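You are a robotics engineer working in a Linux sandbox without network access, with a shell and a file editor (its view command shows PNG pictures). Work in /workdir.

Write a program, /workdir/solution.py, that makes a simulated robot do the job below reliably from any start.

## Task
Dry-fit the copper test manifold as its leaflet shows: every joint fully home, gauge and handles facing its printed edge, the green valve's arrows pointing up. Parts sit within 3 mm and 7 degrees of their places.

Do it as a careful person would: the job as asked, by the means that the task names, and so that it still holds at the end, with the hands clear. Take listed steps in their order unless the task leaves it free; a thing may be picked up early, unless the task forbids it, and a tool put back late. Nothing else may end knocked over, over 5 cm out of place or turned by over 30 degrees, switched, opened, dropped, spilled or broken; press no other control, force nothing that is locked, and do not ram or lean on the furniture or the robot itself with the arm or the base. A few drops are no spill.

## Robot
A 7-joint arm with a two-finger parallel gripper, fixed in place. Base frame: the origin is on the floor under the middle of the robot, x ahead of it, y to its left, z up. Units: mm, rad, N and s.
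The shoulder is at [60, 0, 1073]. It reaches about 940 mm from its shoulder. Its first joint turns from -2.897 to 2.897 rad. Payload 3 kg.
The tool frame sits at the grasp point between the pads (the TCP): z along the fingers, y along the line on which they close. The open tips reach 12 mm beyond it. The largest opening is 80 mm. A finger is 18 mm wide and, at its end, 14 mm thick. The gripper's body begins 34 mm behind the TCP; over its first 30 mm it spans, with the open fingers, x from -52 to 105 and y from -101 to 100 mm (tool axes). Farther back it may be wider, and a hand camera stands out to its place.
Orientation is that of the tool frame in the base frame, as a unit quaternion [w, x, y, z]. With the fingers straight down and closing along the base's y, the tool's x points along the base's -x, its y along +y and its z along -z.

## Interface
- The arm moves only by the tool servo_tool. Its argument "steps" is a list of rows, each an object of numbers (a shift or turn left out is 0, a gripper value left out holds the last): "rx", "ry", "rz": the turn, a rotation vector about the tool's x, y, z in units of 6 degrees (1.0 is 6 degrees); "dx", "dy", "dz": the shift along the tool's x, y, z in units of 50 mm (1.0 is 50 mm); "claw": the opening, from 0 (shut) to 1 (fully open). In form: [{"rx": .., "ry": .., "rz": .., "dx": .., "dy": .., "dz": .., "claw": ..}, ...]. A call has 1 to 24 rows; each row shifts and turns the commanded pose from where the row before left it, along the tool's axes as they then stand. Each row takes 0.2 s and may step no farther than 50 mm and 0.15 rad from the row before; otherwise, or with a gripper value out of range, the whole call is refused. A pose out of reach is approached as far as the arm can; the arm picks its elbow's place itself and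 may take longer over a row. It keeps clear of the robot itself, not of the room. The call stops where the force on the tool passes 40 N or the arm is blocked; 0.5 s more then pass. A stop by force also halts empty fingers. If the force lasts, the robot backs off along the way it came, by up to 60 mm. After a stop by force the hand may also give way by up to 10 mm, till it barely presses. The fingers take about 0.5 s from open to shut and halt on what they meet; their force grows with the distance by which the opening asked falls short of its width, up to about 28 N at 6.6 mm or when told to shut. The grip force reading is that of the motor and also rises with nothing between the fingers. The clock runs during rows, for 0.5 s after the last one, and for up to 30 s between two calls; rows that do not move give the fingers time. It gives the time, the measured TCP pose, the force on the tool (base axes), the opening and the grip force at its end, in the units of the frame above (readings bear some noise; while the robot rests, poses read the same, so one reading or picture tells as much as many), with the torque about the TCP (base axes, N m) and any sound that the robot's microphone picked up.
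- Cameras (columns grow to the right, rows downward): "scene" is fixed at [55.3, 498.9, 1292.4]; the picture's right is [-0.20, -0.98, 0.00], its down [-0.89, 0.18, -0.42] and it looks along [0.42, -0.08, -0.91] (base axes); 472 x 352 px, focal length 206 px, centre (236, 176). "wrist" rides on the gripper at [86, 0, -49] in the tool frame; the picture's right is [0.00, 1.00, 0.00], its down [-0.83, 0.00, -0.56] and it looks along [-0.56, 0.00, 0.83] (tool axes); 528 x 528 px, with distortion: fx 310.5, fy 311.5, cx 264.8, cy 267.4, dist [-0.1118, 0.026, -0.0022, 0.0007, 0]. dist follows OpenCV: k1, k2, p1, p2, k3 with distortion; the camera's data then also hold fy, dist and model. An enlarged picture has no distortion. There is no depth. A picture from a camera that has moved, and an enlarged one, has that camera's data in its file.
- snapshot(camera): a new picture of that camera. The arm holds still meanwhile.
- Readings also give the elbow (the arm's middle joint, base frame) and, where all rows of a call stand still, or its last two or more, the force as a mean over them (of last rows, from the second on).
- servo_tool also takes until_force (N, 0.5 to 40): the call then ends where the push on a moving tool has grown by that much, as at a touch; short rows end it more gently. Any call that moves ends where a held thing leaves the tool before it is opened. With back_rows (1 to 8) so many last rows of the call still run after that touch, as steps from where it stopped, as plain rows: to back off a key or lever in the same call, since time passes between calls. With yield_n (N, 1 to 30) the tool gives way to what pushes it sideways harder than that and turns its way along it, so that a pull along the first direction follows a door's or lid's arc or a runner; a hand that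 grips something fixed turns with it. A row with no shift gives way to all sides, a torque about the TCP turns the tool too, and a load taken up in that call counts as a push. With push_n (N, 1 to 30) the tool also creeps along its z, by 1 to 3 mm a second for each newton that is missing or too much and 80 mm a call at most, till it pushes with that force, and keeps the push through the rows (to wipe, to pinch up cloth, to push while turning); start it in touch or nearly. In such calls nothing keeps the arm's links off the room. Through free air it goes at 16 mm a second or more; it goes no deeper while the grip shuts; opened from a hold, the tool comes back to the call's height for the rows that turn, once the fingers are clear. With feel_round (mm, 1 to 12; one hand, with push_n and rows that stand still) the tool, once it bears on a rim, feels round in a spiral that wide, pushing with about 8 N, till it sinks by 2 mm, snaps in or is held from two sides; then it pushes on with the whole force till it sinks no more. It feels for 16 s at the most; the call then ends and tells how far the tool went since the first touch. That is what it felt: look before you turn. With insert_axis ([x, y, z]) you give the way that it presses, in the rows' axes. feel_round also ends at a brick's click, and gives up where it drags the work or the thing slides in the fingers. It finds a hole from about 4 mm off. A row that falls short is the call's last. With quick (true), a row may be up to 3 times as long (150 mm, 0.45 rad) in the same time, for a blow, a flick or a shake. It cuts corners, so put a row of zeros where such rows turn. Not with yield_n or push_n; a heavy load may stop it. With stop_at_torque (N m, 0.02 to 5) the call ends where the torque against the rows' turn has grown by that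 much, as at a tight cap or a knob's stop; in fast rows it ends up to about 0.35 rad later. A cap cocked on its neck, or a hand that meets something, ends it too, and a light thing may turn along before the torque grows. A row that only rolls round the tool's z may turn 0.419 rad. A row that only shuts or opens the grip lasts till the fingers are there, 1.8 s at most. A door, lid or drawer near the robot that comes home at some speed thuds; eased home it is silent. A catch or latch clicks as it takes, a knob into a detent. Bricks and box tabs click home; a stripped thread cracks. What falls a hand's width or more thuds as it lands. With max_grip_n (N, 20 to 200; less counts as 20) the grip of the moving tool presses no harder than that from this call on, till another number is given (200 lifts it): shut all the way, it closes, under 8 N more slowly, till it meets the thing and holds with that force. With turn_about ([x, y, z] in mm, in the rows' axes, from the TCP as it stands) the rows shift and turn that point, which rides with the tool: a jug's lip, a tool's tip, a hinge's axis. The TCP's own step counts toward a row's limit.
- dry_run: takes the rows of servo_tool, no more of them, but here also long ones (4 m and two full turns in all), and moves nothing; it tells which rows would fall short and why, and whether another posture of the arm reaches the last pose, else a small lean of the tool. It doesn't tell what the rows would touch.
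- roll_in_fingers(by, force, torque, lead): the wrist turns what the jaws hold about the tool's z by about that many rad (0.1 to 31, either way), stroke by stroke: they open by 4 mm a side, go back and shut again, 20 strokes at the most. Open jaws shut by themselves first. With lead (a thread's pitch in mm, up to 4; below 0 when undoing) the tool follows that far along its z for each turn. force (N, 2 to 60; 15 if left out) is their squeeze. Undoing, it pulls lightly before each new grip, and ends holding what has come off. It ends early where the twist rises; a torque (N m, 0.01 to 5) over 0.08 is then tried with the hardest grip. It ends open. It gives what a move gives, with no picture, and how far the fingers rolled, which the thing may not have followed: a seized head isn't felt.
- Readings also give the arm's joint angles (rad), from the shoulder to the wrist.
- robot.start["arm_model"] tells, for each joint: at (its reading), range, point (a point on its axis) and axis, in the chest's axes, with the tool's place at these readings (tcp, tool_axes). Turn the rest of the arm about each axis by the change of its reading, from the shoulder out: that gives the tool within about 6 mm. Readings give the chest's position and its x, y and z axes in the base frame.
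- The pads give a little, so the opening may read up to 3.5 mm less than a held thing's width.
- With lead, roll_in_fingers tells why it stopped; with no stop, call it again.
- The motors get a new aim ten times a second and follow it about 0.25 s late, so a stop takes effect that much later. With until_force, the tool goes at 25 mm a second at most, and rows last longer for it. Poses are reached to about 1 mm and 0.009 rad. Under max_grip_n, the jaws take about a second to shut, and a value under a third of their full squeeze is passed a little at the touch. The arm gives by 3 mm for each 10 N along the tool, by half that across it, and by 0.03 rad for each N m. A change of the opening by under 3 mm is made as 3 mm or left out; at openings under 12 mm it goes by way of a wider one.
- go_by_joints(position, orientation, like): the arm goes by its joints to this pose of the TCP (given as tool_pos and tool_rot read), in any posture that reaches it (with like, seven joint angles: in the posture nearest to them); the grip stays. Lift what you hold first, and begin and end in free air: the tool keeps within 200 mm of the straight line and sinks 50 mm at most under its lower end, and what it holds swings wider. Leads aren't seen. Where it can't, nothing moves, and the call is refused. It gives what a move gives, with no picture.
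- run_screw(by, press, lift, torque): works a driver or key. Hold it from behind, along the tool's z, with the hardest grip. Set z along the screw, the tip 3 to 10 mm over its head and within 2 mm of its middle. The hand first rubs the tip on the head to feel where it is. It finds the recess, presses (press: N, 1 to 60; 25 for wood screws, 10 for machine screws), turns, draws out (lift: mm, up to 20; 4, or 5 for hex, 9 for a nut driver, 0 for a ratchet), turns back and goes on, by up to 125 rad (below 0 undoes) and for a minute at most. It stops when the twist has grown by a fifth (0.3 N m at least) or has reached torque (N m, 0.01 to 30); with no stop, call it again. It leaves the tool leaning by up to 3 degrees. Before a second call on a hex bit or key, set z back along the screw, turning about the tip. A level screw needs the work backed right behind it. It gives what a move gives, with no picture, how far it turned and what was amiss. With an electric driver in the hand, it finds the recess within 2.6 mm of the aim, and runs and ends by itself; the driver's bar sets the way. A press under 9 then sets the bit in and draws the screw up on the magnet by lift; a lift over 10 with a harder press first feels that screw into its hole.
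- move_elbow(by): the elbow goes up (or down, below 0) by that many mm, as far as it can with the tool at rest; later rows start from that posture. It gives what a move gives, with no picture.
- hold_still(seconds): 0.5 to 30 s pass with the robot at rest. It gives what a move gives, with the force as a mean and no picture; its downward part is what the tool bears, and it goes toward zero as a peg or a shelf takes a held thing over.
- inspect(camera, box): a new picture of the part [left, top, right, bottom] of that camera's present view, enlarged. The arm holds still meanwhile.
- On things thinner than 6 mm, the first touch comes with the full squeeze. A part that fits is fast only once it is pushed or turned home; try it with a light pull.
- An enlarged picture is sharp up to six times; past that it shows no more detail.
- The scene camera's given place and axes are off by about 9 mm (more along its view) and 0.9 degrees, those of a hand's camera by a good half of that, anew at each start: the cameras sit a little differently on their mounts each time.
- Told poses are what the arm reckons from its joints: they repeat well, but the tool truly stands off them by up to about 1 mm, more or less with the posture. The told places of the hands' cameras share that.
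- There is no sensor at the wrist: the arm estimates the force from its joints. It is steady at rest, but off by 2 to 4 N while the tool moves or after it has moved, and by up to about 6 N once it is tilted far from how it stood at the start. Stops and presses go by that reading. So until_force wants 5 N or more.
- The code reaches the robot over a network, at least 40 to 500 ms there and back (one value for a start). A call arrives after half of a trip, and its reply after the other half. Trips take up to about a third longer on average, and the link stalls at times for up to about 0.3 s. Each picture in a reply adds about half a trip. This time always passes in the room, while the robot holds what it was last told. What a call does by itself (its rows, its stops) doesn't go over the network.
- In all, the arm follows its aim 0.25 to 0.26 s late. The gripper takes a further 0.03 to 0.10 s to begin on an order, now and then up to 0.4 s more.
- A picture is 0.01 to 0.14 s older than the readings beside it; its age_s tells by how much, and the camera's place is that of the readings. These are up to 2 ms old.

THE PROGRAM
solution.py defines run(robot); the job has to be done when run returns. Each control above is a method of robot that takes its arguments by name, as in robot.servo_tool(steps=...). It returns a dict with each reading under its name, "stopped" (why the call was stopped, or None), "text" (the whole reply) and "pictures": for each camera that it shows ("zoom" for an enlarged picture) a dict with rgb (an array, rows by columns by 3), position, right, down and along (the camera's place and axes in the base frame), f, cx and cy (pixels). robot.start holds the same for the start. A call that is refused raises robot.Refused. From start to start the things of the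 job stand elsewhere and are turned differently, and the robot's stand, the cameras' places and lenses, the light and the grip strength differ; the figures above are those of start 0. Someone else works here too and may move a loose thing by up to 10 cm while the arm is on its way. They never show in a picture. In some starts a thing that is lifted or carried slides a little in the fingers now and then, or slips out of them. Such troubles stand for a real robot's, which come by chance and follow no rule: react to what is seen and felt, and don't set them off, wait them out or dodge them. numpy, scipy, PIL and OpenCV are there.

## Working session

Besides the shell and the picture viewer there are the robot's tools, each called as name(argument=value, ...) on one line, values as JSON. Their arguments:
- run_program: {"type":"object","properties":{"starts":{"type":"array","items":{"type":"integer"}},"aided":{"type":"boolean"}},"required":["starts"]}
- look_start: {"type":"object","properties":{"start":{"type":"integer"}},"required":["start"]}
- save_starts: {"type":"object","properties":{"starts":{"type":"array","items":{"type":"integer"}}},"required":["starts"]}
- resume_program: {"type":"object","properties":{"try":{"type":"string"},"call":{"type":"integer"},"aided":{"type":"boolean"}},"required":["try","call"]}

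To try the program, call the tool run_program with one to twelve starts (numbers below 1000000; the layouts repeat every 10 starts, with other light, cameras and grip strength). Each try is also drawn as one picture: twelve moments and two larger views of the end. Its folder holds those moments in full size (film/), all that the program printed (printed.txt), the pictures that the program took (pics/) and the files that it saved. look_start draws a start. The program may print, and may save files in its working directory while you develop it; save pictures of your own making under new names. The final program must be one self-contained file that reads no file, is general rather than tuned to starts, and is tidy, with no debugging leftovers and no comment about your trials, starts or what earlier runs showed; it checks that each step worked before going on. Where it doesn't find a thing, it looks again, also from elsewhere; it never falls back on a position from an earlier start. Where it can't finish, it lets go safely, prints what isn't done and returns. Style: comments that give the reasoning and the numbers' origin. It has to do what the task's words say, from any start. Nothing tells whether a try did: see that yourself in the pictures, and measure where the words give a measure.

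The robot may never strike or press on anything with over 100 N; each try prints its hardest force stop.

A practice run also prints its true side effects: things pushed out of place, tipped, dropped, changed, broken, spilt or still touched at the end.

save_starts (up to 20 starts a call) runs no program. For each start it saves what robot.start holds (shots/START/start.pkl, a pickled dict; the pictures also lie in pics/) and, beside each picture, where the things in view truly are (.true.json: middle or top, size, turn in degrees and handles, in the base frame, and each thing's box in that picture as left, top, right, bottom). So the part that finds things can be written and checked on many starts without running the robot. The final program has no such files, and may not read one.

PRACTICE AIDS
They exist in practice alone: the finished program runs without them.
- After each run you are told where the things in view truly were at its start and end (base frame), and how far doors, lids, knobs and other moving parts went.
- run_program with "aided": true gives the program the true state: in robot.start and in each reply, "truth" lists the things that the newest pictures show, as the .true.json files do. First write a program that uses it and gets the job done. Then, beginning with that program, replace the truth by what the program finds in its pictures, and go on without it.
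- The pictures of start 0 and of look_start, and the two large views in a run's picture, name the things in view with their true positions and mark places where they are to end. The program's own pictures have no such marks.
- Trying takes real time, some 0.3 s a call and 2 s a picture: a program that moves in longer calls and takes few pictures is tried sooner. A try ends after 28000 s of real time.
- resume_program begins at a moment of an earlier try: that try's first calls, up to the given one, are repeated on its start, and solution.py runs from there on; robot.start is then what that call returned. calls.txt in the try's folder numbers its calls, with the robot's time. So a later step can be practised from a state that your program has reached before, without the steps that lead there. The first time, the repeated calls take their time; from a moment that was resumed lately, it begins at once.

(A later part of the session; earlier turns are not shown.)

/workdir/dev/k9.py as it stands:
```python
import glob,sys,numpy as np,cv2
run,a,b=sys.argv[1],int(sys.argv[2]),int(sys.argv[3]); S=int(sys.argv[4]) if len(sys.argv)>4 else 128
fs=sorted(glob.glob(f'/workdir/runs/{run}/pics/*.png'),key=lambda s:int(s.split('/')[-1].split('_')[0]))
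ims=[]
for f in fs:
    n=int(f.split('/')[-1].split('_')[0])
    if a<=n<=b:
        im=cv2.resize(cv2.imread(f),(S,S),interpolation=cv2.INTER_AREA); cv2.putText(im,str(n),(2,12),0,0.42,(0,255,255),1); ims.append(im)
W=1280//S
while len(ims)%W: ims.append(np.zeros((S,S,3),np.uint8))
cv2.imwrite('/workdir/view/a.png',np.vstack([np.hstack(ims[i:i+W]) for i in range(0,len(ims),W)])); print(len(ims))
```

run_program(starts=[7340,7341,7342,7343,7348])

```text
start 7340: the program ran to its end; ended at 1692 s after 728 calls; force stops 0; side effects: none; picture: runs/057_start7340/film.png
truly, at the start (base frame, mm): short copper riser middle [125.0, 733.0, 755.0], turned -75.0 degrees; blue ball cock middle [598.0, -49.0, 760.0], turned -141.0 degrees; short copper riser middle [140.0, 356.0, 755.0], turned 77.0 degrees; manifold gauge middle [782.0, 121.0, 770.0], turned 87.0 degrees; medium copper riser middle [293.0, 619.0, 785.0], turned -45.0 degrees; wheel valve middle [433.0, 175.0, 757.0], turned -76.0 degrees; hose tail middle [210.0, 758.0, 755.0], turned -104.0 degrees; medium copper riser middle [254.0, 658.0, 785.0], turned -45.0 degrees; check valve middle [541.0, 443.0, 759.0], turned -122.0 degrees; short copper riser middle [217.0, 445.0, 755.0], turned -137.0 degrees; return bend middle [233.0, 332.0, 763.0], turned 113.0 degrees; long copper riser middle [215.0, 697.0, 821.0], turned -45.0 degrees; short copper riser middle [136.0, 425.0, 755.0], turned -162.0 degrees; blue ball cock middle [313.0, 229.0, 760.0], turned -171.0 degrees; short copper riser middle [157.0, 601.0, 773.0], turned 0.0 degrees; air silencer middle [535.0, 234.0, 741.0], turned 6.0 degrees
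truly, at the end (base frame, mm): blue ball cock middle [340.0, 510.0, 834.0], turned -44.0 degrees; manifold gauge middle [345.0, 515.0, 918.0], turned -45.0 degrees; wheel valve middle [382.0, 446.0, 856.0], turned -45.0 degrees; hose tail middle [397.0, 462.0, 892.0], turned 45.0 degrees; medium copper riser middle [452.0, 410.0, 809.0], turned -85.0 degrees; check valve middle [453.0, 410.0, 858.0], turned -156.0 degrees; return bend middle [479.0, 384.0, 934.0], turned 135.0 degrees; long copper riser middle [505.0, 357.0, 845.0], turned -70.0 degrees; short copper riser middle [558.0, 304.0, 871.0], turned 6.0 degrees; blue ball cock middle [552.0, 298.0, 834.0], turned -45.0 degrees; air silencer middle [557.0, 304.0, 903.0], turned 0.0 degrees; fittings board middle [635.0, 148.0, 747.0], turned -44.0 degrees; manifold leaflet middle [574.0, 672.0, 863.0], turned -57.0 degrees
The manifold is dry-fitted and checked.

start 7341: the program ran to its end; ended at 1293 s after 696 calls; force stops 0; side effects: none; picture: runs/057_start7341/film.png
truly, at the start (base frame, mm): short copper riser middle [66.0, 592.0, 738.0], turned -135.0 degrees; blue ball cock middle [267.0, 544.0, 779.0], turned 162.0 degrees; short copper riser middle [225.0, 615.0, 774.0], turned -116.0 degrees; manifold gauge middle [473.0, 483.0, 770.0], turned 178.0 degrees; medium copper riser middle [152.0, 760.0, 785.0], turned -45.0 degrees; wheel valve middle [344.0, 342.0, 757.0], turned 163.0 degrees; hose tail middle [78.0, 545.0, 755.0], turned -53.0 degrees; medium copper riser middle [113.0, 799.0, 785.0], turned -45.0 degrees; check valve middle [649.0, 296.0, 777.0], turned 132.0 degrees; short copper riser middle [238.0, 734.0, 755.0], turned 47.0 degrees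; return bend middle [-56.0, 817.0, 763.0], turned 81.0 degrees; long copper riser middle [74.0, 838.0, 821.0], turned -45.0 degrees; short copper riser middle [257.0, 704.0, 755.0], turned 28.0 degrees; blue ball cock middle [539.0, 137.0, 742.0], turned 39.0 degrees; short copper riser middle [36.0, 684.0, 773.0], turned 4.0 degrees; air silencer middle [535.0, 497.0, 755.0], turned 31.0 degrees
truly, at the end (base frame, mm): short copper riser middle [311.0, 552.0, 894.0], turned 82.0 degrees; blue ball cock middle [198.0, 651.0, 834.0], turned -45.0 degrees; short copper riser middle [416.0, 445.0, 871.0], turned 178.0 degrees; manifold gauge middle [205.0, 657.0, 918.0], turned -45.0 degrees; wheel valve middle [241.0, 586.0, 856.0], turned -44.0 degrees; hose tail middle [256.0, 602.0, 892.0], turned -60.0 degrees; medium copper riser middle [311.0, 552.0, 809.0], turned 26.0 degrees; check valve middle [311.0, 552.0, 858.0], turned -166.0 degrees; short copper riser middle [205.0, 658.0, 797.0], turned 6.0 degrees; return bend middle [338.0, 525.0, 934.0], turned -45.0 degrees; long copper riser middle [364.0, 499.0, 845.0], turned 0.0 degrees; short copper riser middle [417.0, 445.0, 797.0], turned 158.0 degrees; blue ball cock middle [411.0, 439.0, 834.0], turned -44.0 degrees; short copper riser middle [205.0, 657.0, 871.0], turned -46.0 degrees; air silencer middle [416.0, 445.0, 903.0], turned -85.0 degrees; manifold leaflet middle [422.0, 800.0, 863.0], turned -31.0 degrees
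Set back: the short riser slipped out of the fingers.
Set back: the short riser has swivelled in the fingers, so its place is chosen anew.
The manifold is dry-fitted and checked.

start 7342: the program ran to its end; ended at 1339 s after 623 calls; force stops 0; side effects: none; picture: runs/057_start7342/film.png
truly, at the start (base frame, mm): short copper riser middle [392.0, 9.0, 755.0], turned -14.0 degrees; blue ball cock middle [632.0, -172.0, 760.0], turned 94.0 degrees; short copper riser middle [686.0, 300.0, 755.0], turned -128.0 degrees; manifold gauge middle [420.0, -317.0, 788.0], turned -22.0 degrees; medium copper riser middle [606.0, 325.0, 785.0], turned -90.0 degrees; wheel valve middle [383.0, -408.0, 757.0], turned -88.0 degrees; hose tail middle [588.0, 20.0, 774.0], turned -98.0 degrees; medium copper riser middle [606.0, 380.0, 785.0], turned -90.0 degrees; check valve middle [381.0, -203.0, 759.0], turned -118.0 degrees; short copper riser middle [573.0, 473.0, 755.0], turned -72.0 degrees; return bend middle [455.0, 132.0, 763.0], turned -106.0 degrees; long copper riser middle [607.0, 435.0, 821.0], turned -90.0 degrees; short copper riser middle [640.0, 263.0, 755.0], turned -31.0 degrees; blue ball cock middle [692.0, -332.0, 760.0], turned 57.0 degrees; short copper riser middle [520.0, 403.0, 773.0], turned 77.0 degrees; air silencer middle [539.0, -257.0, 773.0], turned 93.0 degrees
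truly, at the end (base frame, mm): short copper riser middle [560.0, -130.0, 797.0], turned -39.0 degrees; blue ball cock middle [551.0, 170.0, 834.0], turned -91.0 degrees; short copper riser middle [560.0, 170.0, 871.0], turned 34.0 degrees; manifold gauge middle [559.0, 170.0, 918.0], turned -90.0 degrees; medium copper riser middle [559.0, 95.0, 809.0], turned 58.0 degrees; wheel valve middle [535.0, 95.0, 856.0], turned -89.0 degrees; hose tail middle [557.0, 95.0, 892.0], turned 29.0 degrees; medium copper riser middle [560.0, 20.0, 809.0], turned -132.0 degrees; check valve middle [560.0, 20.0, 858.0], turned -26.0 degrees; short copper riser middle [560.0, 20.0, 894.0], turned 98.0 degrees; return bend middle [560.0, -18.0, 934.0], turned -90.0 degrees; long copper riser middle [560.0, -55.0, 845.0], turned -51.0 degrees; short copper riser middle [560.0, 170.0, 797.0], turned 42.0 degrees; blue ball cock middle [551.0, -130.0, 834.0], turned -90.0 degrees; short copper riser middle [559.0, -130.0, 871.0], turned -147.0 degrees; air silencer middle [559.0, -130.0, 903.0], turned -150.0 degrees
The manifold is dry-fitted and checked.

start 7343: the program ran to its end; ended at 1554 s after 753 calls; force stops 0; side effects: none; picture: runs/057_start7343/film.png
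truly, at the start (base frame, mm): short copper riser middle [667.0, 527.0, 755.0], turned 35.0 degrees; blue ball cock middle [464.0, 105.0, 760.0], turned 128.0 degrees; short copper riser middle [516.0, 585.0, 755.0], turned -134.0 degrees; manifold gauge middle [677.0, -32.0, 770.0], turned 105.0 degrees; medium copper riser middle [646.0, 422.0, 785.0], turned -79.0 degrees; wheel valve middle [637.0, -114.0, 765.0], turned -62.0 degrees; hose tail middle [428.0, 573.0, 740.0], turned 17.0 degrees; medium copper riser middle [636.0, 476.0, 785.0], turned -79.0 degrees; check valve middle [608.0, -256.0, 759.0], turned -3.0 degrees; short copper riser middle [381.0, 298.0, 755.0], turned 74.0 degrees; return bend middle [559.0, 139.0, 774.0], turned 70.0 degrees; long copper riser middle [626.0, 530.0, 821.0], turned -79.0 degrees; short copper riser middle [680.0, 284.0, 755.0], turned -157.0 degrees; blue ball cock middle [732.0, -247.0, 760.0], turned 17.0 degrees; short copper riser middle [680.0, 582.0, 755.0], turned -34.0 degrees; air silencer middle [650.0, 116.0, 774.0], turned 85.0 degrees
truly, at the end (base frame, mm): short copper riser middle [609.0, 320.0, 871.0], turned -155.0 degrees; blue ball cock middle [601.0, 320.0, 834.0], turned -92.0 degrees; short copper riser middle [610.0, 170.0, 894.0], turned 11.0 degrees; manifold gauge middle [609.0, 320.0, 918.0], turned -91.0 degrees; medium copper riser middle [610.0, 245.0, 810.0], turned -119.0 degrees; wheel valve middle [585.0, 244.0, 856.0], turned -89.0 degrees; hose tail middle [607.0, 244.0, 892.0], turned -44.0 degrees; medium copper riser middle [610.0, 170.0, 809.0], turned -131.0 degrees; check valve middle [610.0, 170.0, 858.0], turned -121.0 degrees; short copper riser middle [610.0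, 20.0, 797.0], turned 61.0 degrees; return bend middle [610.0, 132.0, 934.0], turned -90.0 degrees; long copper riser middle [610.0, 95.0, 845.0], turned -6.0 degrees; short copper riser middle [610.0, 320.0, 797.0], turned 127.0 degrees; blue ball cock middle [600.0, 20.0, 834.0], turned -90.0 degrees; short copper riser middle [608.0, 21.0, 871.0], turned 47.0 degrees; air silencer middle [607.0, 21.0, 903.0], turned -78.0 degrees
Set back: the short riser slipped out of the fingers.
Set back: the short riser seems to have been moved.
The manifold is dry-fitted and checked.

start 7348: the program ran to its end; ended at 1323 s after 625 calls; force stops 0; side effects: none; picture: runs/057_start7348/film.png
truly, at the start (base frame, mm): short copper riser middle [742.0, 381.0, 755.0], turned -142.0 degrees; blue ball cock middle [538.0, -258.0, 778.0], turned 99.0 degrees; short copper riser middle [704.0, 348.0, 755.0], turned -133.0 degrees; manifold gauge middle [499.0, -32.0, 770.0], turned -155.0 degrees; medium copper riser middle [645.0, 380.0, 785.0], turned -90.0 degrees; wheel valve middle [697.0, -159.0, 775.0], turned -83.0 degrees; hose tail middle [410.0, 201.0, 755.0], turned -166.0 degrees; medium copper riser middle [645.0, 435.0, 785.0], turned -90.0 degrees; check valve middle [631.0, -320.0, 743.0], turned -152.0 degrees; short copper riser middle [375.0, 286.0, 755.0], turned 49.0 degrees; return bend middle [456.0, 272.0, 763.0], turned -137.0 degrees; long copper riser middle [645.0, 490.0, 821.0], turned -90.0 degrees; short copper riser middle [485.0, 534.0, 755.0], turned -52.0 degrees; blue ball cock middle [364.0, -154.0, 760.0], turned 48.0 degrees; short copper riser middle [528.0, 549.0, 738.0], turned 0.0 degrees; air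 silencer middle [435.0, -332.0, 755.0], turned 5.0 degrees
truly, at the end (base frame, mm): short copper riser middle [610.0, -30.0, 797.0], turned 39.0 degrees; blue ball cock middle [601.0, 270.0, 834.0], turned -91.0 degrees; short copper riser middle [610.0, 270.0, 797.0], turned -96.0 degrees; manifold gauge middle [609.0, 270.0, 918.0], turned -91.0 degrees; medium copper riser middle [609.0, 195.0, 810.0], turned -49.0 degrees; wheel valve middle [585.0, 195.0, 856.0], turned -90.0 degrees; hose tail middle [607.0, 195.0, 892.0], turned -120.0 degrees; medium copper riser middle [610.0, 120.0, 809.0], turned -48.0 degrees; check valve middle [610.0, 120.0, 858.0], turned -148.0 degrees; short copper riser middle [609.0, -29.0, 871.0], turned 59.0 degrees; return bend middle [610.0, 83.0, 934.0], turned -90.0 degrees; long copper riser middle [610.0, 45.0, 845.0], turned -68.0 degrees; short copper riser middle [609.0, 270.0, 871.0], turned -74.0 degrees; blue ball cock middle [600.0, -30.0, 834.0], turned -90.0 degrees; short copper riser middle [610.0, 120.0, 894.0], turned -1.0 degrees; air silencer middle [608.0, -29.0, 903.0], turned 90.0 degrees
Set back: the ball cock is not where it was seen.
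The manifold is dry-fitted and checked.
```

```bash
cd /workdir; export OMP_NUM_THREADS=1 OPENBLAS_NUM_THREADS=1; ls runs/057_start7343/pics | sort -n | tail -1; python dev/k9.py 057_start7343 610 900 116; cp view/a.png view/b.png; python dev/k8.py $(cd runs; ls -d 057_*)
```

```text
807_zoom.png
55
```

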